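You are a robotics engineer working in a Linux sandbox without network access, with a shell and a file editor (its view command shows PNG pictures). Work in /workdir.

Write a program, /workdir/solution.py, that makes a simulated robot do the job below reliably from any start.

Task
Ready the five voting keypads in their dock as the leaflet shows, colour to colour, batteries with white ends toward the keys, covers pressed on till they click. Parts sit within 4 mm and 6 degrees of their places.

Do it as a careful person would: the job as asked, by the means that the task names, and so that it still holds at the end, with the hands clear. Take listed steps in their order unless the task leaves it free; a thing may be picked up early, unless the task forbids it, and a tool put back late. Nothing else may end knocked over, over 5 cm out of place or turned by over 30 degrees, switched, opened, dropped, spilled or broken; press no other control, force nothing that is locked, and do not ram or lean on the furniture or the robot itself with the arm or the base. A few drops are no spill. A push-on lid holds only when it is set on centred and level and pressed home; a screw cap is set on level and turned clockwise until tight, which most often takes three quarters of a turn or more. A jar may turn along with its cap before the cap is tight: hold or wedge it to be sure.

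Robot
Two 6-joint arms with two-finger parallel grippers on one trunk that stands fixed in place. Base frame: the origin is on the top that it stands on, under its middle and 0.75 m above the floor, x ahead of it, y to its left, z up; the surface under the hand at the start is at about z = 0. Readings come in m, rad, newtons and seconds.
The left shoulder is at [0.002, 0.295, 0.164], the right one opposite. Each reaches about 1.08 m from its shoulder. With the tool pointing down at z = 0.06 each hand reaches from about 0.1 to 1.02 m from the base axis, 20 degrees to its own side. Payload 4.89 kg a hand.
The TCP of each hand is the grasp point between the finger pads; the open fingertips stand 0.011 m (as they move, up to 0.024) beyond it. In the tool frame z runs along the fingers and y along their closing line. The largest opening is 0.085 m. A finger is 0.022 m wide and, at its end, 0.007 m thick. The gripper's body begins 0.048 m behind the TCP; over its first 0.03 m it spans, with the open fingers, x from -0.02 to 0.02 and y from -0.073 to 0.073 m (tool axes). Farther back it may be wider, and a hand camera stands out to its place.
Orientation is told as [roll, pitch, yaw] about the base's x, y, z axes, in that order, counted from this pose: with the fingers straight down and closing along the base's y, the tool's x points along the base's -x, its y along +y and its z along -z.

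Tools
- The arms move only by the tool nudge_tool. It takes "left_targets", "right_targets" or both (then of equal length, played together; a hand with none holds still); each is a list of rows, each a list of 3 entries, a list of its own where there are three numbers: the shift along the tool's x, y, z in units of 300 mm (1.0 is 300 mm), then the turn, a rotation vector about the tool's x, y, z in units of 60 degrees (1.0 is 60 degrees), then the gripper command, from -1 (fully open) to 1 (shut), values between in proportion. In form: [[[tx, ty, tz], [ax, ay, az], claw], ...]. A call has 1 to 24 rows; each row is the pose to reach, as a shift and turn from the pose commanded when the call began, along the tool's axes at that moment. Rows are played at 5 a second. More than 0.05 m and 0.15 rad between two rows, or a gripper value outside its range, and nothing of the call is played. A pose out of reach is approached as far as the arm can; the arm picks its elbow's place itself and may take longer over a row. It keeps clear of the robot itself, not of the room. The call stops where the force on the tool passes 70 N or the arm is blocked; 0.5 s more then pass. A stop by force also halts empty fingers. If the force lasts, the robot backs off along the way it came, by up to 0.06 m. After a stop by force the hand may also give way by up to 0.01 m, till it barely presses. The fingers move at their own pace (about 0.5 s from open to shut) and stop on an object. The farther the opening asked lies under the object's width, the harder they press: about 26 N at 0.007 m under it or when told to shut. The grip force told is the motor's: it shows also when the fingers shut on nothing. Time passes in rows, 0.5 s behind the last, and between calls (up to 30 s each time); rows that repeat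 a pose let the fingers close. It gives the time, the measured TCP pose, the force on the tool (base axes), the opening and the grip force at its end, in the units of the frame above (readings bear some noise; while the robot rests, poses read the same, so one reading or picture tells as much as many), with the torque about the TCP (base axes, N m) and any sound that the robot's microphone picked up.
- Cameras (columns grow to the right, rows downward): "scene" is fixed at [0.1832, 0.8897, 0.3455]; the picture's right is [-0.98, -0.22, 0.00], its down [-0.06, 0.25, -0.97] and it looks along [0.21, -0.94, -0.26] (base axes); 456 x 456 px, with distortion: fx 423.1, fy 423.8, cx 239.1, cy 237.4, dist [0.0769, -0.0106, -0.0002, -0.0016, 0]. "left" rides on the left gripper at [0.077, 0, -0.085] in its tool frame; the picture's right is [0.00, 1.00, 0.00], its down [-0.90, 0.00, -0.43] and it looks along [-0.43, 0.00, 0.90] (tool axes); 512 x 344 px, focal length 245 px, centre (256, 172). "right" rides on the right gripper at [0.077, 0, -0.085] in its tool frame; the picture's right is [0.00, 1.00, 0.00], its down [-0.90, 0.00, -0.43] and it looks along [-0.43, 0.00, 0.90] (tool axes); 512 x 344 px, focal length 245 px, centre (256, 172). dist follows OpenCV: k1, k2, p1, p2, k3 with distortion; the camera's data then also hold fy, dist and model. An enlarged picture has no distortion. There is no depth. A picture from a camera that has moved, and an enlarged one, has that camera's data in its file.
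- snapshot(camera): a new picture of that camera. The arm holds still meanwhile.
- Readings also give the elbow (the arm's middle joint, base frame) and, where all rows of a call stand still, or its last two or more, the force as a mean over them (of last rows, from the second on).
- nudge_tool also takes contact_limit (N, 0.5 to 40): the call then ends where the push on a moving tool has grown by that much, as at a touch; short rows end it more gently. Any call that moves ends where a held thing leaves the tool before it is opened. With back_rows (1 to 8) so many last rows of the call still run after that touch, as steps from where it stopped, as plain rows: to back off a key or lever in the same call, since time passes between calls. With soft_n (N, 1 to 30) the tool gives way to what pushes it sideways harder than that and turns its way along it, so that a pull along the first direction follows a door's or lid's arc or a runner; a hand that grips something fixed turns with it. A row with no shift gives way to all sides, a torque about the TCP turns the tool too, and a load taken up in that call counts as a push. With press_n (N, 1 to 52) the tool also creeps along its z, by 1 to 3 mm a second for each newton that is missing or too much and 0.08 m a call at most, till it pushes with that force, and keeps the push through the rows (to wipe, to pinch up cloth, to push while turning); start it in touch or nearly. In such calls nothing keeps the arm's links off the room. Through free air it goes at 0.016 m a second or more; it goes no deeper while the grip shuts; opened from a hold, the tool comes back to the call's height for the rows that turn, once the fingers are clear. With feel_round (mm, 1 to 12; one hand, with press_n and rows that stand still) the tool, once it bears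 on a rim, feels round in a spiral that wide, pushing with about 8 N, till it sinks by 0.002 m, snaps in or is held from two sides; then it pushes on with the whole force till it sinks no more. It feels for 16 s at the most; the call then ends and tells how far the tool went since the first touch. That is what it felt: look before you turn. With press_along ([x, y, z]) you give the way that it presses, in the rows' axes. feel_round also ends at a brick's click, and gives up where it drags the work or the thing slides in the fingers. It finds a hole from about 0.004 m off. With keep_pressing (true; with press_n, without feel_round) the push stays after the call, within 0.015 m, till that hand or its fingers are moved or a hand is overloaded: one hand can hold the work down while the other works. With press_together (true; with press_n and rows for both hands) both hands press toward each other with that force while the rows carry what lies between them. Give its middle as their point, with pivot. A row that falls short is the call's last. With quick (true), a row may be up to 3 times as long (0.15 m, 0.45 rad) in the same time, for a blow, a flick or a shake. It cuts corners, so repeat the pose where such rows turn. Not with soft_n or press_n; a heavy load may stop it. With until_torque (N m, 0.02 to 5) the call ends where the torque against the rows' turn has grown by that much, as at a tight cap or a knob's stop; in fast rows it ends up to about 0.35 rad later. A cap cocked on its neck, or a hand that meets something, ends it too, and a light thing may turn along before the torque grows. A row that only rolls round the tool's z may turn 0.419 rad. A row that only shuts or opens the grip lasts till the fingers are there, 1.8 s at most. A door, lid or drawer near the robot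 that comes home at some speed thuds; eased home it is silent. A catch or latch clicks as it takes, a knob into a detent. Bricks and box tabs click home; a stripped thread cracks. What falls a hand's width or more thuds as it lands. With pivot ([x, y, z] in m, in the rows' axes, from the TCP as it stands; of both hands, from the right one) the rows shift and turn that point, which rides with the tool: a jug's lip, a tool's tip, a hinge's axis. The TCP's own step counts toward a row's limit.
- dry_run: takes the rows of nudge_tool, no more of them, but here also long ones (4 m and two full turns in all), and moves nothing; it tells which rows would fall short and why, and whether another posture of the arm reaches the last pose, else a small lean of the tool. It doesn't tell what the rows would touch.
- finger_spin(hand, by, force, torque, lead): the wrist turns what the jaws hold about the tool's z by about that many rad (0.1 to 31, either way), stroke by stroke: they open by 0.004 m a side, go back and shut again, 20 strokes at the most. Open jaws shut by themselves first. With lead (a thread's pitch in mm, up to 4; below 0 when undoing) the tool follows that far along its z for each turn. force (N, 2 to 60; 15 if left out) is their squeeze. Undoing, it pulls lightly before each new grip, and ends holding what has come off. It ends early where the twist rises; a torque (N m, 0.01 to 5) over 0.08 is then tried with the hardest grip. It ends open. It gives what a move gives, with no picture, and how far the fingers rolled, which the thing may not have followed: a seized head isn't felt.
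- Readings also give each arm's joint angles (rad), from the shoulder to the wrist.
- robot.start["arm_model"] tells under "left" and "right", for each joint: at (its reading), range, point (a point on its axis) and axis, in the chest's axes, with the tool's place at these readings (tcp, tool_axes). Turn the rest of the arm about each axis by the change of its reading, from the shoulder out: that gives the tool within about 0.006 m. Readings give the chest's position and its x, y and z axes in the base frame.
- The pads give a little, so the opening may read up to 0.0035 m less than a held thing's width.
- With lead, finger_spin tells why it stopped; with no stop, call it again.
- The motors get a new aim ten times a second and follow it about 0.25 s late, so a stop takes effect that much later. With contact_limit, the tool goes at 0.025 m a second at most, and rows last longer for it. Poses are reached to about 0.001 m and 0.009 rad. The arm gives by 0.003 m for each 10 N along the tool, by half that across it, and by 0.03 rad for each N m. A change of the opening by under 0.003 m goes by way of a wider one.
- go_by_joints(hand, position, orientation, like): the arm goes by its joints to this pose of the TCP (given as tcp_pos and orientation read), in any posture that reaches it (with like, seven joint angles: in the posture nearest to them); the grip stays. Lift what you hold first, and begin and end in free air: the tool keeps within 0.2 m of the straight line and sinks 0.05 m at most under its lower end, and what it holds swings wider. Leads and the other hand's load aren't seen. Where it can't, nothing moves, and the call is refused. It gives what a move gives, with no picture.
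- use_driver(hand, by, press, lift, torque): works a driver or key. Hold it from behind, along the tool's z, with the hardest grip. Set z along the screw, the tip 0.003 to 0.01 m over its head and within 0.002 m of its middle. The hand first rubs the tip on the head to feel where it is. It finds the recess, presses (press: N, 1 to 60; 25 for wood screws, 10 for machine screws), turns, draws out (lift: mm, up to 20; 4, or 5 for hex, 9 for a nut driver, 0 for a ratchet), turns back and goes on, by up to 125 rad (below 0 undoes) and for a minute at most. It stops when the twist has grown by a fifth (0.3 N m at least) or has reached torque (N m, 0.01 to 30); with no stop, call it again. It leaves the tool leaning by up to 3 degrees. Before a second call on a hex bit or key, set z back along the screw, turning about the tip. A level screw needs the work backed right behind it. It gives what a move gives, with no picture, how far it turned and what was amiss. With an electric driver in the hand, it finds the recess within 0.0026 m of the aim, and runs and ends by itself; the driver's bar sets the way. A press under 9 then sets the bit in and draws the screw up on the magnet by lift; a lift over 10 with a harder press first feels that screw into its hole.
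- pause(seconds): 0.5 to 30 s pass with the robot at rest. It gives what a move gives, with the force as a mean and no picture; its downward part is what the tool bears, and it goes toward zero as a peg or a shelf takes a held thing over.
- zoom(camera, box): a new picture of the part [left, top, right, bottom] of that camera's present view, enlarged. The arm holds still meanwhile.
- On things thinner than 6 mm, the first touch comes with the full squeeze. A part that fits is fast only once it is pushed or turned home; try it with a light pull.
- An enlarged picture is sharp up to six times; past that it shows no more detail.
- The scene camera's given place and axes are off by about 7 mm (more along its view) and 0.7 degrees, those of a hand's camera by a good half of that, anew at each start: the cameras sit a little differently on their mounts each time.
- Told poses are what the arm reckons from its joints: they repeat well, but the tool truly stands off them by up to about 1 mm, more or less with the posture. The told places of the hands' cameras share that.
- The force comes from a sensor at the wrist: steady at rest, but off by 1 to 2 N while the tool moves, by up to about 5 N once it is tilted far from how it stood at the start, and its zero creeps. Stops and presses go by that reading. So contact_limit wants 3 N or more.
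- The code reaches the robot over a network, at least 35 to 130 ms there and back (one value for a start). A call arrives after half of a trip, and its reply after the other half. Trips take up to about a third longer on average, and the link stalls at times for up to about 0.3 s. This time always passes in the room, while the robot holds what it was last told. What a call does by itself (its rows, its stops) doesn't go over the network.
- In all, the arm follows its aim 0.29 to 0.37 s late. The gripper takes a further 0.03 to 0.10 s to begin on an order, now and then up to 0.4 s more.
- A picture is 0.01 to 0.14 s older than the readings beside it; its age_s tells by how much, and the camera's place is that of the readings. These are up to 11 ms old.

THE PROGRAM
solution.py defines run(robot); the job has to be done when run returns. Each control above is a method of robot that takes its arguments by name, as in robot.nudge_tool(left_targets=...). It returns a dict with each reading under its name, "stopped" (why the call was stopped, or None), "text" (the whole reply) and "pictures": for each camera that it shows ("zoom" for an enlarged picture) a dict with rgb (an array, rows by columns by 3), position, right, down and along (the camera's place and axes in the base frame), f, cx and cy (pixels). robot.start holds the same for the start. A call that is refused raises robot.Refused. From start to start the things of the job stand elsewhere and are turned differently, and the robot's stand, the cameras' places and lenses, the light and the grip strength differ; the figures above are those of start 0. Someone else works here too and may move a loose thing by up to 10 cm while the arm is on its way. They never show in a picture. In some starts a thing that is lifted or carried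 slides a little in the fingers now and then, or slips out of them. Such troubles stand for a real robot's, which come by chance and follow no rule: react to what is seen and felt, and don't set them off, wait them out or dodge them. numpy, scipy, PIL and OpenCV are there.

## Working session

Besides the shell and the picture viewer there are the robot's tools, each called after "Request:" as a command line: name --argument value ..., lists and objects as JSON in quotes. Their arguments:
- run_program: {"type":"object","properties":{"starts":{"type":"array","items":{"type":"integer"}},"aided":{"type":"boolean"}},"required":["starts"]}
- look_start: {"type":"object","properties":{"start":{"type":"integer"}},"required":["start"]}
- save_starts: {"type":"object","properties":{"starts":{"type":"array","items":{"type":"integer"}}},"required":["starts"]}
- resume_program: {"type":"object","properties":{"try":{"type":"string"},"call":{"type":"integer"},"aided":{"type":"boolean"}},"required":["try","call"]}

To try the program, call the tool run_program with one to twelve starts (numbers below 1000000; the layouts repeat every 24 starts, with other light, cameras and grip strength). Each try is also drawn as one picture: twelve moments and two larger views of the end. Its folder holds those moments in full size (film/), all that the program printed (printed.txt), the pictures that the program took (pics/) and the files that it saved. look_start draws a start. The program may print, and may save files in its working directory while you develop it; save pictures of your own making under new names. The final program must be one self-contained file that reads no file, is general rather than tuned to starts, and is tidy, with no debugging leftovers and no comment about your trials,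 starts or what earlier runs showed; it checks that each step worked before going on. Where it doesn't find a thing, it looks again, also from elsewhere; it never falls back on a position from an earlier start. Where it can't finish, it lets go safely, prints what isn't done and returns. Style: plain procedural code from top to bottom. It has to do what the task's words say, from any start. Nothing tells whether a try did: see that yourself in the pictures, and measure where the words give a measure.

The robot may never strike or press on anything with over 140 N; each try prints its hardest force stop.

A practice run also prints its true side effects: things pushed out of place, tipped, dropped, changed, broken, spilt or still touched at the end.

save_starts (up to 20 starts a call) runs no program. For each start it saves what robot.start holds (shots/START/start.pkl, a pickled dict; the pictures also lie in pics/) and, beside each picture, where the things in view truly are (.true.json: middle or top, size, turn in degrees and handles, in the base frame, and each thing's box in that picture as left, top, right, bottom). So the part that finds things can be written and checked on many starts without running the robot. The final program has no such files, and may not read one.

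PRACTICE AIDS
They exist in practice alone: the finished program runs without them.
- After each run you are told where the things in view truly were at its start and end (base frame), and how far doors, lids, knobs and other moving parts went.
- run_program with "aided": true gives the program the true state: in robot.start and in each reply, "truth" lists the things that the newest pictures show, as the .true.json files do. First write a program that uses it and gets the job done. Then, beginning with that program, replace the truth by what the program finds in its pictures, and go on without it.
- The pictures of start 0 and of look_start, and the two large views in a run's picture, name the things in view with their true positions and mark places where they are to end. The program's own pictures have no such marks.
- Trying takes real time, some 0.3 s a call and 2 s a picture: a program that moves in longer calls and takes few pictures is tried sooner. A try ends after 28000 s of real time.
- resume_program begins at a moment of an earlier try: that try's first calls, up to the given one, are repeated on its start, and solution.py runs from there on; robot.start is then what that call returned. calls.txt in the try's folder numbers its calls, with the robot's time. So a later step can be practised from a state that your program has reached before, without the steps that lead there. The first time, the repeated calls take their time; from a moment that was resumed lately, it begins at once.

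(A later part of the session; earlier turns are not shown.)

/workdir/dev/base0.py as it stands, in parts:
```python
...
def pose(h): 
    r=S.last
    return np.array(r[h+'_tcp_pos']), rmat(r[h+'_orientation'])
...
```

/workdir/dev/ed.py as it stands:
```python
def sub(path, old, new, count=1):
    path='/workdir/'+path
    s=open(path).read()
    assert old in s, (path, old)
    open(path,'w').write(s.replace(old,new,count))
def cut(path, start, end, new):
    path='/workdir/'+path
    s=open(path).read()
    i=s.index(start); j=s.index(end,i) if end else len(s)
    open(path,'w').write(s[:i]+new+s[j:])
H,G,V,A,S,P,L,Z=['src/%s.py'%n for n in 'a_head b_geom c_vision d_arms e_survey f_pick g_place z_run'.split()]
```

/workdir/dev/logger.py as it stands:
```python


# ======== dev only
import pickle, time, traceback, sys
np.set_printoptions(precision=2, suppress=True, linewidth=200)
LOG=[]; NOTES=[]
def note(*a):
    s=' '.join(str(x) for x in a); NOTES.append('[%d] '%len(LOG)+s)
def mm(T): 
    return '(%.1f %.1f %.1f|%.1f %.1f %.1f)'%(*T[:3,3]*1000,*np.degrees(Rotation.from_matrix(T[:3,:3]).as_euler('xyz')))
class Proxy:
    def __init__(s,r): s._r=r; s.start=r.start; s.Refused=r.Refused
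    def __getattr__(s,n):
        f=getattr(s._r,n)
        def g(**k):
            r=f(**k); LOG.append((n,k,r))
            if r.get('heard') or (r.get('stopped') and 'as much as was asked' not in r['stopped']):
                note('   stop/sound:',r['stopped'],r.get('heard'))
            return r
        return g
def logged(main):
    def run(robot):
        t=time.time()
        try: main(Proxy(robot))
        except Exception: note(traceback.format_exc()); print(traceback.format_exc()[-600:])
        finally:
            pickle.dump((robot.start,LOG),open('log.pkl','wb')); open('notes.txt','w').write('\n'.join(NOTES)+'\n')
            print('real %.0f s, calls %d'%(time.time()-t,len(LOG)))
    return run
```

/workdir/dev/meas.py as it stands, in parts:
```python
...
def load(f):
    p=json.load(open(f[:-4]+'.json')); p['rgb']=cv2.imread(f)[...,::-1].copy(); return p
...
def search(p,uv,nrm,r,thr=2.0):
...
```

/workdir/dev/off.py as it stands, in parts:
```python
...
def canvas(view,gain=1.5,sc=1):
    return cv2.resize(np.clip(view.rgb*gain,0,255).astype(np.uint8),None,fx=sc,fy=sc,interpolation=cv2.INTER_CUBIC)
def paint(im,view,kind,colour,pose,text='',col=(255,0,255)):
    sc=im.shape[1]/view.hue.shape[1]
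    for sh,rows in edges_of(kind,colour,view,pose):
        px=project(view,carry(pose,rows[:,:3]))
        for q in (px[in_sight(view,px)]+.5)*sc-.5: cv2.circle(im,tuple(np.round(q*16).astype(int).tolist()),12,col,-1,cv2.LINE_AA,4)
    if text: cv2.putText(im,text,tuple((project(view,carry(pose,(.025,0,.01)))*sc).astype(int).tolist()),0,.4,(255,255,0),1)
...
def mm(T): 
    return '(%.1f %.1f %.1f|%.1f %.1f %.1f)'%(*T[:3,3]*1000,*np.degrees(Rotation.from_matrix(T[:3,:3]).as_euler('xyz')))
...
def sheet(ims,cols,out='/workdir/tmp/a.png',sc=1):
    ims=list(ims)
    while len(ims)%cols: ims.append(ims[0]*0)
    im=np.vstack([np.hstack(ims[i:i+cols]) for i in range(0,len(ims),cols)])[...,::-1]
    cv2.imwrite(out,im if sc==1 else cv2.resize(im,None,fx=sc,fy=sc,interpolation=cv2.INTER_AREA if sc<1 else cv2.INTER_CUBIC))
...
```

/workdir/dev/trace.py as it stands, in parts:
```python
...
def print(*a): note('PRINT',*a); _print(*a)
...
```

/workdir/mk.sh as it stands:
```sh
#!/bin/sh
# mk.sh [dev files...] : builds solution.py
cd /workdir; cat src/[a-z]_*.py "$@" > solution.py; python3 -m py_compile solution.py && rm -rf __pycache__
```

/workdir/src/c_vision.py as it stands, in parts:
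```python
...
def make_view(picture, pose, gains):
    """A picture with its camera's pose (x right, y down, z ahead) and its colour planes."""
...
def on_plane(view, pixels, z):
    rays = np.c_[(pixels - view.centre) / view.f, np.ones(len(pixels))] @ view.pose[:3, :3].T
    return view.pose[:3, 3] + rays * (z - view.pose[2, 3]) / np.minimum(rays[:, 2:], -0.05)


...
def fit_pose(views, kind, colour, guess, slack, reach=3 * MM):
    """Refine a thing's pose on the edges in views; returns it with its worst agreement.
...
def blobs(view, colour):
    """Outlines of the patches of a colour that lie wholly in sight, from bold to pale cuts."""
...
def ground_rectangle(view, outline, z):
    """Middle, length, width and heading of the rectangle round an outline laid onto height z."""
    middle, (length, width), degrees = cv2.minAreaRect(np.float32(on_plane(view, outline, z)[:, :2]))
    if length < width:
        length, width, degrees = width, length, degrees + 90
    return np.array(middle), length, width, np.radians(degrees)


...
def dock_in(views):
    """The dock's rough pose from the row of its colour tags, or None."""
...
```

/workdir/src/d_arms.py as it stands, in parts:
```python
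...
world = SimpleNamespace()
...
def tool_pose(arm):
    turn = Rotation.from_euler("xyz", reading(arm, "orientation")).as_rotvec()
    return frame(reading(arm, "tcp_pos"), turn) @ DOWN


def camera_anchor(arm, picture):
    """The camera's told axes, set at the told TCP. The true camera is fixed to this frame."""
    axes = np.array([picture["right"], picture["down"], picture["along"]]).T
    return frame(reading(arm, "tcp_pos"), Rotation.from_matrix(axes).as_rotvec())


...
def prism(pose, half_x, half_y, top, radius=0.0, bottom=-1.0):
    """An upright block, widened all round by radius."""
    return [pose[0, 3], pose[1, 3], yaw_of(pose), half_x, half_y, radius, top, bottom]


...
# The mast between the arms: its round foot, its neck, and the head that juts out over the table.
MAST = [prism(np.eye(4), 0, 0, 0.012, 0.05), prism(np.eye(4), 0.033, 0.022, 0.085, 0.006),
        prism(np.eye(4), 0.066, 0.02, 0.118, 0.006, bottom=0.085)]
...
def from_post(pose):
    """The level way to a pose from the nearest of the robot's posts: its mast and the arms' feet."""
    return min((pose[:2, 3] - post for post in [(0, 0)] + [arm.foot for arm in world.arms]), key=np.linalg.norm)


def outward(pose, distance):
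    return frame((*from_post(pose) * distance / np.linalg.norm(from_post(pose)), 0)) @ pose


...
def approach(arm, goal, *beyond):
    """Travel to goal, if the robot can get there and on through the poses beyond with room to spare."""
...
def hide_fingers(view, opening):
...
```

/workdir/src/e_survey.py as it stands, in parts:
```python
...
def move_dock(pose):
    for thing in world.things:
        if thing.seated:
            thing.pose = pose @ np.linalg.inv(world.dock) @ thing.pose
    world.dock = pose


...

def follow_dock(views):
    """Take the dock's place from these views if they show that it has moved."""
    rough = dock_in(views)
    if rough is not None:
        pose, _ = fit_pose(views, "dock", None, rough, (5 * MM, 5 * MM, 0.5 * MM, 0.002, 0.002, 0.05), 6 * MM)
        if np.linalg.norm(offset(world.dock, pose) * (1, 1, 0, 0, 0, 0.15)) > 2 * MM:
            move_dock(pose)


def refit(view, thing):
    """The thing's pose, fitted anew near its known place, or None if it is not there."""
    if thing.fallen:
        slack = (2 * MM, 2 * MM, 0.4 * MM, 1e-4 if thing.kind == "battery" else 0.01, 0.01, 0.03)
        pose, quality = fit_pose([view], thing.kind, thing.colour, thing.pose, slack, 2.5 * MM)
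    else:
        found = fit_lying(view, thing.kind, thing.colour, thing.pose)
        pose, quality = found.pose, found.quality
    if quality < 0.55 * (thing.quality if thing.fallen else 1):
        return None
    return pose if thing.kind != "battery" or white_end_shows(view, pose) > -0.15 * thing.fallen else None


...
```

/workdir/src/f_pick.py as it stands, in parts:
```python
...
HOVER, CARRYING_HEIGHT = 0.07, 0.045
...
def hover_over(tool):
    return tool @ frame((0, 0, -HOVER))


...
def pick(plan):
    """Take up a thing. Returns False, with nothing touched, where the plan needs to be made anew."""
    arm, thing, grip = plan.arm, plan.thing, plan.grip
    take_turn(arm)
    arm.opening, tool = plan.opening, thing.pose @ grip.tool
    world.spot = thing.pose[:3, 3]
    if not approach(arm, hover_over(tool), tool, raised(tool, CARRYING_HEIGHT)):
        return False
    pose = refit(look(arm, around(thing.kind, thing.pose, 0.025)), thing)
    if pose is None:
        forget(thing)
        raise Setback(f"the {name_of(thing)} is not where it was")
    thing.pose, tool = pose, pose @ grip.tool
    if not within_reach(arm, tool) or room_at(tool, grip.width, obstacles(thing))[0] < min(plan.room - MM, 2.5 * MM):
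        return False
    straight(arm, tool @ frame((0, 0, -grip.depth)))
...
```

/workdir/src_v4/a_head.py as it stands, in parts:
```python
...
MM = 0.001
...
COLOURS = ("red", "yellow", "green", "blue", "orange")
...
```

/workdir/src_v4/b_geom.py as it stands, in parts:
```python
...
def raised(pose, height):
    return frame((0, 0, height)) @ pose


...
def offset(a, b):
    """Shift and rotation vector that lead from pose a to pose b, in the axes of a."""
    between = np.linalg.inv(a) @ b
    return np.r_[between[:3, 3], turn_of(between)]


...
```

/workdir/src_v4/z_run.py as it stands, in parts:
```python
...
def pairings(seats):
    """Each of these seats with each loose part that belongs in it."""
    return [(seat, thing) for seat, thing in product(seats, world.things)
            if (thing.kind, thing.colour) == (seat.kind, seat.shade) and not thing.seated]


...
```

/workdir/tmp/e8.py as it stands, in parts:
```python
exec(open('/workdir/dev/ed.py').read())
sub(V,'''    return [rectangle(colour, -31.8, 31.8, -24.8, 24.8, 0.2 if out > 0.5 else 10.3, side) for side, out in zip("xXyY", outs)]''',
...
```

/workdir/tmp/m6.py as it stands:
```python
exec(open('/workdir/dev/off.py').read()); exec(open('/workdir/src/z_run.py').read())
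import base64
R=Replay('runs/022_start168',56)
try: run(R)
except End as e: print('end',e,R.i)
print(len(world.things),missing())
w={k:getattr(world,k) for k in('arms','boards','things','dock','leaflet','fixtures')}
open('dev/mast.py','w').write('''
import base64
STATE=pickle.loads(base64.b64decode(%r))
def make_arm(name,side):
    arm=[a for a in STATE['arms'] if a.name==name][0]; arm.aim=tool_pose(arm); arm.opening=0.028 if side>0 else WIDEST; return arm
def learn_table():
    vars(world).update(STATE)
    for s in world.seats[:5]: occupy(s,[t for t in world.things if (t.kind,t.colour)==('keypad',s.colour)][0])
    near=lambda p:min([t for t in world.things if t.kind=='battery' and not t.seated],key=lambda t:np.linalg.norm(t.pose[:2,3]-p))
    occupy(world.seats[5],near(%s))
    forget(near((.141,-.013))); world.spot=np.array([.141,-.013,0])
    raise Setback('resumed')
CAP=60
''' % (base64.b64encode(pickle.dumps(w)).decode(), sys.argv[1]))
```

View /workdir/tmp/a.png

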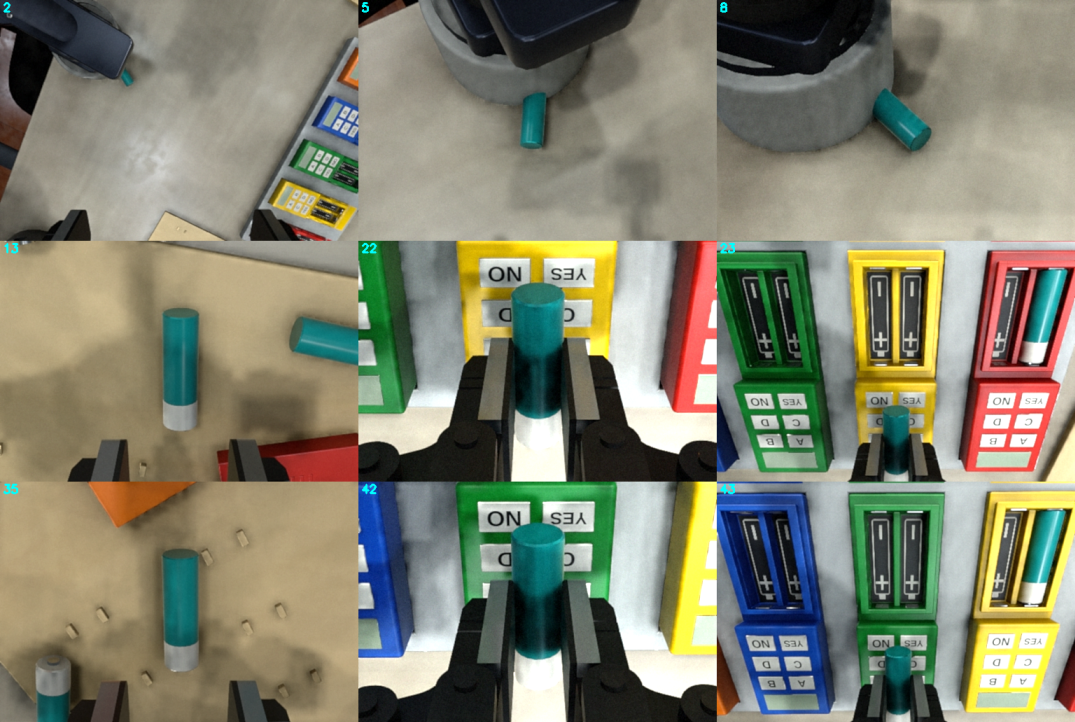

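```bash
cd /workdir && cat > tmp/m7.py <<'E'
exec(open('/workdir/dev/off.py').read())
exec(open('dev/mast.py').read().split('def make_arm')[0])
st,L=pickle.load(open('runs/029_start168/log.pkl','rb')); arm=STATE['arms'][0]
world.reply=L[7][2]; p=list(L[8][2]['pictures'].values())[0]
v=make_view(p,camera_anchor(arm,p)@arm.eye,arm.gains)
for z in (0.025,0.03,0.035,0.04,0.045): print(z,np.hypot(*on_plane(v,np.array([(40/.7,93/.7),(100/.7,84/.7),(150/.7,55/.7)]),z)[:,:2].T))
E
python3 tmp/m7.py; python3 - <<'E'
exec(open('/workdir/dev/ed.py').read())
sub(A,'prism(np.eye(4), 0, 0, 0.012, 0.05)','prism(np.eye(4), 0, 0, 0.035, 0.05)')
E
python3 - <<'E'
s=open('/workdir/tmp/m6.py').read()
s=s.replace("CAP=60\n","CAP=70\n_pairings=pairings\ndef pairings(seats):\n    p=_pairings(seats); return [q for q in p if np.hypot(*q[1].pose[:2,3])<.1 or q[1].quality==1] or p\n")
open('/workdir/tmp/m6.py','w').write(s)
E
OMP_NUM_THREADS=1 timeout 500 python3 tmp/m6.py "(.2755,-.1148)" | cut -c1-200 && ./mk.sh dev/logger.py dev/mast.py dev/trace.py
```

```text
0.025 [0.035 0.031 0.039]
0.03 [0.038 0.036 0.041]
0.035 [0.042 0.041 0.044]
0.04 [0.046 0.045 0.047]
0.045 [0.05 0.05 0.05]
end diverged at 55: nudge_tool vs dry_run 56
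20 []
```

```bash
cd /workdir && python3 - <<'E'
exec(open('/workdir/dev/ed.py').read())
sub(A,'prism(np.eye(4), 0, 0, 0.035, 0.05)','prism(np.eye(4), 0, 0, 0.045, 0.05)')
E
OMP_NUM_THREADS=1 timeout 500 python3 tmp/m6.py "(.2755,-.1148)" | cut -c1-200 && ./mk.sh dev/logger.py dev/mast.py dev/trace.py
```

```text
end diverged at 55: nudge_tool vs dry_run 56
20 []
```

Request:
resume_program --try "022_start168" --call 186

```text
start 168: the program ran to its end; ended at 445 s after 71 calls; force stops 0; side effects: none; picture: runs/030_start168/film.png
truly, at the start (base frame, m): keypad dock middle [0.445, 0.02, 0.009], turned 96.0 degrees; voting keypad middle [0.465, 0.318, 0.021], turned -89.0 degrees; voting keypad middle [0.252, 0.14, 0.013], turned -51.0 degrees; voting keypad middle [0.537, 0.32, 0.021], turned -89.0 degrees; voting keypad middle [0.321, 0.314, 0.021], turned -89.0 degrees; voting keypad middle [0.393, 0.316, 0.021], turned -89.0 degrees; battery middle [0.259, -0.4, 0.015], turned 177.0 degrees; battery middle [0.434, -0.364, 0.015], turned -87.0 degrees; battery middle [0.326, -0.377, 0.015], turned 100.0 degrees; battery cover middle [0.604, -0.509, 0.005], turned -54.0 degrees; battery middle [0.54, -0.232, 0.015], turned -90.0 degrees; battery cover middle [0.646, -0.388, 0.005], turned 10.0 degrees; battery middle [0.502, -0.309, 0.015], turned 61.0 degrees; battery middle [0.575, -0.297, 0.015], turned -126.0 degrees; battery cover middle [0.301, -0.516, 0.005], turned 64.0 degrees; battery middle [0.398, -0.441, 0.012], turned 110.0 degrees
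truly, at the end (base frame, m): keypad dock middle [0.446, 0.02, 0.009], turned 96.0 degrees; voting keypad middle [0.456, -0.128, 0.021], turned -173.0 degrees; voting keypad middle [0.447, -0.053, 0.021], turned -174.0 degrees; voting keypad middle [0.439, 0.02, 0.021], turned -173.0 degrees; voting keypad middle [0.43, 0.093, 0.021], turned -173.0 degrees; voting keypad middle [0.421, 0.166, 0.021], turned -174.0 degrees; battery middle [0.259, -0.4, 0.015], turned 177.0 degrees; battery cover middle [0.264, -0.325, 0.013], turned -161.0 degrees; battery middle [0.434, -0.364, 0.015], turned -87.0 degrees; battery cover middle [0.604, -0.509, 0.005], turned -54.0 degrees; battery middle [0.465, 0.087, 0.02], turned -173.0 degrees; battery middle [0.054, -0.012, 0.007], turned 151.0 degrees; battery cover middle [0.646, -0.388, 0.005], turned 10.0 degrees; battery middle [0.474, 0.015, 0.02], turned -173.0 degrees; battery middle [0.575, -0.297, 0.015], turned -126.0 degrees; battery cover middle [0.301, -0.516, 0.005], turned 64.0 degrees
Setback: resumed.
Traceback (most recent call last):
  File "solution.py", line 1890, in run
    try: main(Proxy(robot))
         ~~~~^^^^^^^^^^^^^^
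  File "solution.py", line 1856, in run
    step()
    ~~~~^^
  File "solution.py", line 1917, in g
    c=before(*a,**k) if before else None
      ~~~~~~^^^^^^^^
  File "solution.py", line 1950, in cap_
    if len(LOG)>CAP: raise Capped()
                     ^^^^^^^^^^^^^^
<run_path>.Capped

real 166 s, calls 71
```

```bash
cd /workdir && d=$(ls -d runs/030*); cut -c1-210 $d/notes.txt | sed '/Traceback/,$d' | head -60
```

```text
[0] PRINT Setback: resumed.
[3] REVIEW missing [('battery', 'teal')] dock (445.4 20.5 -0.9|-0.0 0.3 -173.7)
[3]  SPOTS battery teal [[ 65.05 -15.14  20.  ]]
[9]  FALLEN battery teal ('(54.3 -11.3 0.6|-0.0 -0.6 150.2)', '1.00') q 1.00/60
[9] PICK battery -> ('yellow', 1) left cost 0.3 room 7.0 direct  (326.4 -377.9 8.0|0.0 -0.0 100.2) grip (0.0 0.0 28.5|180.0 0.0 180.0) t=339
[16]    felt [-0.43 -0.12  0.67] [-0.3 -0.4  0. ] tipz 12.3  
[19]   picked True [  0.36   0.08  -0.03  -0.     0.3  -11.84] q 1.00/2 w 14.0
[23]   inhand [  0.03  -0.06  -0.15   0.   -13.67  -0.87] q 1.00/1
[24]   keypad [-1.21 -0.26  1.25  4.49 -2.14 -0.99] q 0.95/1
[26]    felt [ 0.23 -0.55  1.03] [-0.9 -0.8 -0.1] tipz 28.1  
[30]    felt [ 0.52  0.22 -7.3 ] [-0.2 -0.5 -0.5] tipz 32.5 touch 
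[31]    stop/sound: None snap
[31]    press 14 [-0.07  0.51  6.3 ] [-2.  -0.4 13. ] tipz 26.2 snap
[32] PICK battery -> ('green', 1) left cost 0.3 room 7.0 direct  (502.1 -310.6 8.0|0.0 -0.0 60.2) grip (0.0 0.0 28.5|180.0 0.0 180.0) t=378
[37]    felt [ 0.37 -0.07 -1.11] [-0.4 -0.2 -0.2] tipz 14.1  
[39]   picked True [ 0.76  0.85 -0.01  0.   -0.17 10.02] q 1.00/2 w 14.4
[42]   inhand [-0.66 -0.15  0.66 -0.   19.62  2.84] q 1.00/1
[43]   keypad [-0.32  0.44  0.87  2.   -0.82 -0.  ] q 0.92/1
[46]    felt [-0.15  0.19 -0.5 ] [-0.4 -0.2 -0.8] tipz 29.6  
[50]    felt [-0.23  0.43 -6.3 ] [ 0.1 -0.3  0.1] tipz 31.5 touch 
[51]    stop/sound: None snap
[51]    press 14 [0.48 0.46 5.1 ] [-1.9 -1.2 13.4] tipz 26.4 snap
[52] PICK battery -> ('blue', 1) left cost 0.3 room 5.0 direct  (540.8 -232.9 8.0|0.0 -0.0 -90.5) grip (0.0 0.0 28.5|180.0 0.0 180.0) t=416
[57]    felt [ 0.13  0.03 -1.13] [-0.5 -0.7  0.1] tipz 13.8  
[59]   picked True [-1.28 -0.85 -0.02  0.   -0.07  9.09] q 1.00/2 w 14.0
[61]   inhand [-0.45 -0.07  0.17 -0.   10.81 -7.98] q 1.00/1
[62]   keypad [-0.05  0.56  1.05 -0.54 -1.54  2.84] q 0.96/1
[65]    felt [ 0.    0.07 -0.2 ] [-0.2 -0.5 -0.6] tipz 29.2  
[69]    felt [ 0.18  0.57 -6.7 ] [-0.6 -0.3 -1.2] tipz 31.9 touch 
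[70]    stop/sound: None snap
[70]    press 14 [0.05 0.28 5.4 ] [-3.3 -0.1 14.2] tipz 26.5 snap
```

```bash
cd /workdir && sed -i 's/<.1 or q\[1\].quality==1\]/<.23]/' tmp/m6.py && OMP_NUM_THREADS=1 timeout 500 python3 tmp/m6.py "(.2755,-.1148)" | cut -c1-200 && ./mk.sh dev/logger.py dev/mast.py dev/trace.py; tail -3 dev/mast.py | cut -c1-200
```

```text
end diverged at 55: nudge_tool vs dry_run 56
20 []
_pairings=pairings
def pairings(seats):
    p=_pairings(seats); return [q for q in p if np.hypot(*q[1].pose[:2,3])<.23] or p
```

Request:
resume_program --try "022_start168" --call 186

```text
start 168: the program ran to its end; ended at 466 s after 76 calls; force stops 0; side effects: none; picture: runs/031_start168/film.png
truly, at the start (base frame, m): keypad dock middle [0.445, 0.02, 0.009], turned 96.0 degrees; voting keypad middle [0.465, 0.318, 0.021], turned -89.0 degrees; voting keypad middle [0.252, 0.14, 0.013], turned -51.0 degrees; voting keypad middle [0.537, 0.32, 0.021], turned -89.0 degrees; voting keypad middle [0.321, 0.314, 0.021], turned -89.0 degrees; voting keypad middle [0.393, 0.316, 0.021], turned -89.0 degrees; battery middle [0.259, -0.4, 0.015], turned 177.0 degrees; battery middle [0.434, -0.364, 0.015], turned -87.0 degrees; battery middle [0.326, -0.377, 0.015], turned 100.0 degrees; battery cover middle [0.604, -0.509, 0.005], turned -54.0 degrees; battery middle [0.54, -0.232, 0.015], turned -90.0 degrees; battery cover middle [0.646, -0.388, 0.005], turned 10.0 degrees; battery middle [0.502, -0.309, 0.015], turned 61.0 degrees; battery middle [0.575, -0.297, 0.015], turned -126.0 degrees; battery cover middle [0.301, -0.516, 0.005], turned 64.0 degrees; battery middle [0.398, -0.441, 0.012], turned 110.0 degrees
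truly, at the end (base frame, m): keypad dock middle [0.445, 0.02, 0.009], turned 96.0 degrees; voting keypad middle [0.456, -0.128, 0.021], turned -173.0 degrees; voting keypad middle [0.447, -0.053, 0.021], turned -174.0 degrees; voting keypad middle [0.438, 0.019, 0.021], turned -174.0 degrees; voting keypad middle [0.43, 0.092, 0.021], turned -173.0 degrees; voting keypad middle [0.421, 0.166, 0.021], turned -174.0 degrees; battery middle [0.491, -0.133, 0.02], turned -174.0 degrees; battery middle [0.259, -0.4, 0.015], turned 177.0 degrees; battery cover middle [0.264, -0.325, 0.013], turned -161.0 degrees; battery middle [0.434, -0.364, 0.015], turned -87.0 degrees; battery cover middle [0.604, -0.509, 0.005], turned -54.0 degrees; battery middle [0.54, -0.232, 0.015], turned -90.0 degrees; battery middle [0.148, -0.018, 0.007], turned 150.0 degrees; battery cover middle [0.646, -0.388, 0.005], turned 10.0 degrees; battery middle [0.502, -0.309, 0.015], turned 61.0 degrees; battery middle [0.575, -0.297, 0.015], turned -126.0 degrees
Setback: resumed.
Traceback (most recent call last):
  File "solution.py", line 1890, in run
    try: main(Proxy(robot))
         ~~~~^^^^^^^^^^^^^^
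  File "solution.py", line 1856, in run
    step()
    ~~~~^^
  File "solution.py", line 1917, in g
    c=before(*a,**k) if before else None
      ~~~~~~^^^^^^^^
  File "solution.py", line 1950, in cap_
    if len(LOG)>CAP: raise Capped()
                     ^^^^^^^^^^^^^^
<run_path>.Capped

real 161 s, calls 76
```

```bash
cd /workdir && d=$(ls -d runs/031*); cut -c1-210 $d/notes.txt | sed '/Traceback/,$d' | head -40
```

```text
[0] PRINT Setback: resumed.
[3] REVIEW missing [('battery', 'teal')] dock (305.7 3.4 0.1|0.0 0.0 -173.4)
[3]  SPOTS battery teal [[ 65.34 -15.93  20.  ]]
[9]  FALLEN battery teal ('(54.4 -11.4 0.4|0.0 0.0 150.5)', '0.97') q 0.97/60
[9] PICK battery -> ('yellow', 1) left cost 12.7 room 3.0 FETCH fallen (54.4 -11.4 0.4|0.0 0.0 150.5) grip (-22.7 0.0 28.8|180.0 34.4 180.0) t=339
[12]   DRY left hand would fall short: row 12, 13 (row 12: the arm would meet the robot's body; short by 0.035 m and 0.0 rad; another posture of the arm reaches 
[13]   NO APPROACH left (108.6 -42.0 87.0|180.0 34.4 -29.5)
[13]   picked False [ 0.  0.  0.  0. -0.  0.] q 0.97/60 
[13] PICK battery -> ('yellow', 1) left cost 14.0 room 3.0 FETCH fallen (54.4 -11.4 0.4|0.0 0.0 150.5) grip (-22.7 0.0 28.8|180.0 -34.4 -0.0) t=346
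[14]   DRY left hand would fall short: row 17, 18 (row 17: the arm would meet the robot's body; short by 0.035 m and 0.0 rad; another posture of the arm reaches 
[15]   NO APPROACH left (108.6 -42.0 87.0|-180.0 -34.4 150.5)
[15]   picked False [ 0.  0.  0.  0. -0.  0.] q 0.97/60 
[15] PICK battery -> ('yellow', 1) right cost 15.9 room 3.0 FETCH fallen (54.4 -11.4 0.4|0.0 0.0 150.5) grip (-22.7 0.0 28.8|180.0 34.4 180.0) t=346
[22]   DRY right hand would fall short: row 12, 13 (row 12: the arm would meet the robot's body; short by 0.034 m and 0.0 rad; another posture of the arm reaches
[23]   NO APPROACH right (108.6 -42.0 87.0|180.0 34.4 -29.5)
[23]   picked False [ 0.  0.  0.  0. -0.  0.] q 0.97/60 
[23] PICK battery -> ('yellow', 1) right cost 16.0 room 3.0 FETCH fallen (54.4 -11.4 0.4|0.0 0.0 150.5) grip (-22.7 0.0 28.8|180.0 -34.4 -0.0) t=368
[24]   DRY right hand would fall short: row 18, 19 (row 18: the arm would meet the robot's body; short by 0.034 m and 0.0 rad; another posture of the arm reaches
[25]   NO APPROACH right (108.6 -42.0 87.0|-180.0 -34.4 150.5)
[25]   picked False [ 0.  0.  0.  0. -0.  0.] q 0.97/60 
[25] SURVEY 0
[49] REVIEW missing [('battery', 'teal'), ('cover', 'green')] dock (445.6 19.8 -0.3|0.0 -0.1 -173.5)
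[49]  SPOTS battery teal [[  73.32  -21.73   20.  ]
 [ 601.   -247.     20.  ]
 [ 433.   -357.     20.  ]
 [ 537.   -221.     20.  ]
 [ 495.   -133.     20.  ]]
[55]  FALLEN battery teal ('(54.5 -11.6 1.2|-0.1 -0.3 150.2)', '0.96') q 0.96/60
[55]  SPOTS cover green [[ 646.14 -388.15   20.  ]
 [ 486.65   24.13   20.  ]]
[61]  FALLEN cover green ('(645.9 -388.1 0.1|0.8 -1.1 10.4)', '0.69') q 0.69/30
[61] PICK battery -> ('yellow', 1) left cost 12.4 room 3.2 FETCH fallen (54.5 -11.6 1.2|-0.1 -0.3 150.2) grip (-22.7 0.0 28.8|180.0 34.4 180.0) t=445
[66]    felt [-0.74 -0.57  0.21] [-1.  -0.4  0.9] tipz 6.8  
[69]   picked True [-2.14 -0.2   0.19 -0.    0.21 -3.95] q 0.80/1 w 14.4
[69] ASIDE
[73]    felt [-3.84 -0.26 -5.94] [-1.1 -0.5  1.4] tipz 5.9 touch 
[76]   aside at [150. -20.   0.]
```

```bash
cd /workdir && cat > tmp/m8.py <<'E'
exec(open('/workdir/dev/off.py').read())
exec(open('dev/mast.py').read().split('def make_arm')[0]); vars(world).update(STATE)
st,L=pickle.load(open('runs/031_start168/log.pkl','rb')); arm=STATE['arms'][0]
world.reply=L[1][2]; p=list(L[2][2]['pictures'].values())[0]
v=make_view(p,camera_anchor(arm,p)@arm.eye,arm.gains); v.tool=tool_pose(arm); hide_fingers(v,0.085)
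im=canvas(v,125/v.rgb.mean(),2)
for c in COLOURS:
    for o in blobs(v,c):
        m,l,w,yaw=ground_rectangle(v,o,0.018)
        if 0.042<l<0.058 and 0.007<w<0.021: print(c,m*1000,l*1000,w*1000); cv2.polylines(im,[np.int32(o*2)],True,(255,0,255),1)
rough=dock_in([v]); pose,q=fit_pose([v],'dock',None,rough,(5*MM,5*MM,.5*MM,.002,.002,.05),6*MM); print(mm(pose),q)
paint(im,v,'dock',None,pose,col=(0,255,255)); sheet([im[:,500:]],1)
E
OMP_NUM_THREADS=1 python3 tmp/m8.py; grep -h "REVIEW" runs/02[0-7]_*/notes.txt | wc -l; python3 - <<'E'
import glob,re
for f in sorted(glob.glob('/workdir/runs/0[12]*/notes.txt')):
    last=None
    for l in open(f):
        m=re.search(r'(STOCK|REVIEW).* dock \((\S+) (\S+) ',l)
        if m:
            p=(float(m[2]),float(m[3]))
            if last and abs(p[0]-last[0])+abs(p[1]-last[1])>6: print(f[14:-10],l[:6],last,p)
            last=p
E
```

```text
yellow [491.05  -51.368] 47.828324139118195 15.68135991692543
yellow [386.328 -61.733] 47.04118147492409 9.519879706203938
green [377.756  12.183] 47.90825769305229 9.943238459527493
blue [369.504  86.671] 48.92612248659134 10.854312218725681
(305.7 3.4 0.1|0.0 0.0 -173.4) 0.9246575342465754
214
014_start51 [96] S (340.0, 70.2) (333.1, 68.1)
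014_start53 [503]  (340.5, 69.8) (332.7, 67.5)
```

View /workdir/tmp/a.png

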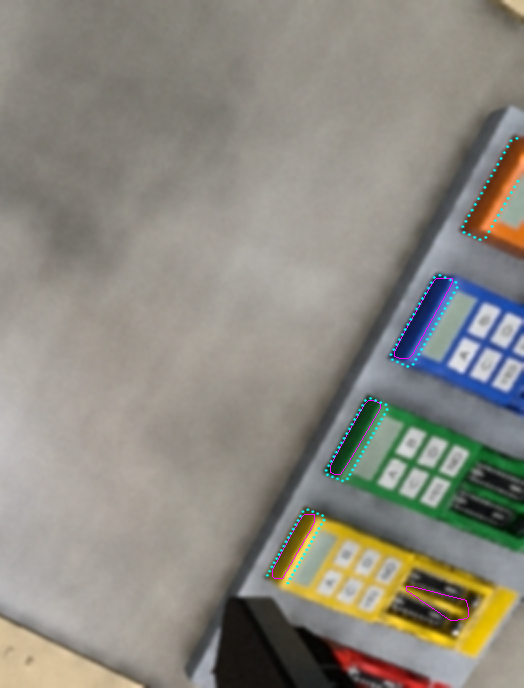

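```bash
cd /workdir && python3 - <<'E'
exec(open('/workdir/dev/ed.py').read())
cut(S,'def follow_dock(views):','\n\ndef refit','''def follow_dock(views):
    """Take the dock's place from these views if they show that it has moved.

    A row of tags straight ahead of the known one is passed over: the faces of seated keypads look like that.
    """
    rough = dock_in(views)
    if rough is not None:
        pose, _ = fit_pose(views, "dock", None, rough, (5 * MM, 5 * MM, 0.5 * MM, 0.002, 0.002, 0.05), 6 * MM)
        ahead, aside, _, _, _, turn = offset(world.dock, pose)
        on_keypads = ahead > 0.01 and abs(aside) < 0.012 and abs(turn) < 0.05
        if np.linalg.norm((ahead, aside, 0.15 * turn)) > 2 * MM and not (on_keypads and world.seats[0].thing):
            move_dock(pose)
''')
sub(S,'''        if np.linalg.norm((ahead, aside, 0.15 * turn)) > 2 * MM and not (on_keypads and world.seats[0].thing):
''','''        if np.linalg.norm((ahead, aside, 0.15 * turn)) > 2 * MM and not on_keypads:
''')
sub(S,'''        on_keypads = ahead > 0.01 and abs(aside) < 0.012 and abs(turn) < 0.05
''','''        on_keypads = ahead > 0.01 and abs(aside) < 0.012 and abs(turn) < 0.05 and any(s.thing for s in world.seats)
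''')
sub(S,'''        on_keypads = ahead > 0.01 and abs(aside) < 0.012 and abs(turn) < 0.05 and any(s.thing for s in world.seats)
''','''        on_keypads = (ahead > 0.01 and abs(aside) < 0.012 and abs(turn) < 0.05
                      and any(thing.seated for thing in world.things))
''')
sub(P,'''    if not approach(arm, hover_over(tool), tool, raised(tool, CARRYING_HEIGHT)):
''','''    drawn_out = 0.7 * CARRYING_HEIGHT if np.linalg.norm(from_post(tool)) < 0.12 else 0
    if not approach(arm, hover_over(tool), tool, outward(raised(tool, CARRYING_HEIGHT), drawn_out)):
''')
E
sed -n '/^def follow_dock/,/^def refit/p' src/e_survey.py; OMP_NUM_THREADS=1 timeout 500 python3 tmp/m6.py "(.2755,-.1148)" | cut -c1-200; sed -i 's/^CAP=70/CAP=45/' dev/mast.py; ./mk.sh dev/logger.py dev/mast.py dev/trace.py
```

```text
def follow_dock(views):
    """Take the dock's place from these views if they show that it has moved.

    A row of tags straight ahead of the known one is passed over: the faces of seated keypads look like that.
    """
    rough = dock_in(views)
    if rough is not None:
        pose, _ = fit_pose(views, "dock", None, rough, (5 * MM, 5 * MM, 0.5 * MM, 0.002, 0.002, 0.05), 6 * MM)
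        ahead, aside, _, _, _, turn = offset(world.dock, pose)
        on_keypads = (ahead > 0.01 and abs(aside) < 0.012 and abs(turn) < 0.05
                      and any(thing.seated for thing in world.things))
        if np.linalg.norm((ahead, aside, 0.15 * turn)) > 2 * MM and not on_keypads:
            move_dock(pose)


def refit(view, thing):
end diverged at 55: nudge_tool vs dry_run 56
20 []
```

Request:
resume_program --try "022_start168" --call 186

```text
start 168: the program ran to its end; ended at 389 s after 47 calls; force stops 0; side effects: none; picture: runs/032_start168/film.png
truly, at the start (base frame, m): keypad dock middle [0.445, 0.02, 0.009], turned 96.0 degrees; voting keypad middle [0.465, 0.318, 0.021], turned -89.0 degrees; voting keypad middle [0.252, 0.14, 0.013], turned -51.0 degrees; voting keypad middle [0.537, 0.32, 0.021], turned -89.0 degrees; voting keypad middle [0.321, 0.314, 0.021], turned -89.0 degrees; voting keypad middle [0.393, 0.316, 0.021], turned -89.0 degrees; battery middle [0.259, -0.4, 0.015], turned 177.0 degrees; battery middle [0.434, -0.364, 0.015], turned -87.0 degrees; battery middle [0.326, -0.377, 0.015], turned 100.0 degrees; battery cover middle [0.604, -0.509, 0.005], turned -54.0 degrees; battery middle [0.54, -0.232, 0.015], turned -90.0 degrees; battery cover middle [0.646, -0.388, 0.005], turned 10.0 degrees; battery middle [0.502, -0.309, 0.015], turned 61.0 degrees; battery middle [0.575, -0.297, 0.015], turned -126.0 degrees; battery cover middle [0.301, -0.516, 0.005], turned 64.0 degrees; battery middle [0.398, -0.441, 0.012], turned 110.0 degrees
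truly, at the end (base frame, m): keypad dock middle [0.445, 0.02, 0.009], turned 96.0 degrees; voting keypad middle [0.456, -0.128, 0.021], turned -173.0 degrees; voting keypad middle [0.447, -0.053, 0.021], turned -174.0 degrees; voting keypad middle [0.438, 0.019, 0.021], turned -174.0 degrees; voting keypad middle [0.43, 0.092, 0.021], turned -173.0 degrees; voting keypad middle [0.421, 0.166, 0.021], turned -174.0 degrees; battery middle [0.491, -0.133, 0.02], turned -174.0 degrees; battery middle [0.259, -0.4, 0.015], turned 177.0 degrees; battery middle [0.434, -0.364, 0.015], turned -87.0 degrees; battery middle [0.326, -0.377, 0.015], turned 100.0 degrees; battery cover middle [0.604, -0.509, 0.005], turned -54.0 degrees; battery middle [0.482, -0.059, 0.02], turned -174.0 degrees; battery middle [0.502, -0.309, 0.015], turned 61.0 degrees; battery cover middle [0.301, -0.516, 0.005], turned 64.0 degrees; battery middle [0.398, -0.441, 0.012], turned 110.0 degrees; battery cover middle [0.48, -0.384, 0.013], turned -90.0 degrees
Setback: resumed.
Traceback (most recent call last):
  File "solution.py", line 1897, in run
    try: main(Proxy(robot))
         ~~~~^^^^^^^^^^^^^^
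  File "solution.py", line 1863, in run
    step()
    ~~~~^^
  File "solution.py", line 1924, in g
    c=before(*a,**k) if before else None
      ~~~~~~^^^^^^^^
  File "solution.py", line 1957, in cap_
    if len(LOG)>CAP: raise Capped()
                     ^^^^^^^^^^^^^^
<run_path>.Capped

real 81 s, calls 47
```

```bash
cd /workdir && d=$(ls -d runs/032*); cut -c1-210 $d/notes.txt | sed '/Traceback/,$d' | head -40; cat >> tmp/m8.py <<'E'
world.things[0].seated=True; a=world.dock.copy(); follow_dock([v]); print('dock moved by',np.abs(world.dock-a).max())
E
OMP_NUM_THREADS=1 python3 tmp/m8.py | tail -1
```

```text
[0] PRINT Setback: resumed.
[3] REVIEW missing [('battery', 'teal')] dock (445.4 20.5 -0.9|-0.0 0.3 -173.7)
[3]  SPOTS battery teal [[ 65.05 -15.14  20.  ]]
[9]  FALLEN battery teal ('(54.3 -11.3 0.7|-0.1 -0.7 150.2)', '0.97') q 0.97/60
[9] PICK battery -> ('yellow', 1) left cost 12.7 room 3.0 FETCH fallen (54.3 -11.3 0.7|-0.1 -0.7 150.2) grip (-22.7 0.0 28.8|180.0 34.4 180.0) t=339
[16]    felt [-0.23  0.27 -0.05] [-0.7 -0.7  0.7] tipz 6.3  
[19]   picked True [-1.52 -0.06  0.39  0.    2.56 -5.06] q 0.80/1 w 14.4
[19] ASIDE
[23]    felt [-3.33 -0.09 -6.02] [-0.4 -0.9  1.6] tipz 5.6 touch 
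[26]   aside at [150. -20.   0.]
[26] PICK battery -> ('yellow', 1) left cost 0.0 room 7.0 direct  (150.0 -20.0 0.0|0.0 0.0 149.9) grip (0.0 0.0 26.8|180.0 0.0 180.0) t=363
[31]    felt [-0.42  0.61 -0.27] [-0.7 -0.5 -0.4] tipz 3.5  
[34]   picked True [-1.53 -0.09 -0.07  0.    0.2  -2.61] q 1.00/2 w 14.0
[37]   inhand [  0.52  -0.07  -0.43   0.   -23.86  -5.21] q 0.96/1
[38]   keypad [-1.2  -0.26  1.2   3.1  -2.49 -1.67] q 0.92/1
[41]    felt [0.23 0.05 0.62] [-0.4 -0.7 -0.5] tipz 28.6  
[45]    felt [ 0.07 -0.15 -7.  ] [-0.9 -0.7 -0.1] tipz 32.2 touch 
[46]    stop/sound: None snap
[46]    press 14 [0.04 0.79 6.  ] [-2.8 -0.7 14.9] tipz 26.2 snap
dock moved by 0.0
```

```bash
cd /workdir && ./mk.sh && python3 dev/names.py; awk 'length>120' solution.py | wc -l; cp solution.py tmp/tidy_v5.py; rm -rf src_v5; cp -r src src_v5; ./mk.sh dev/logger.py dev/trace.py
```

```text
undefined []
unused ['run']
0
```

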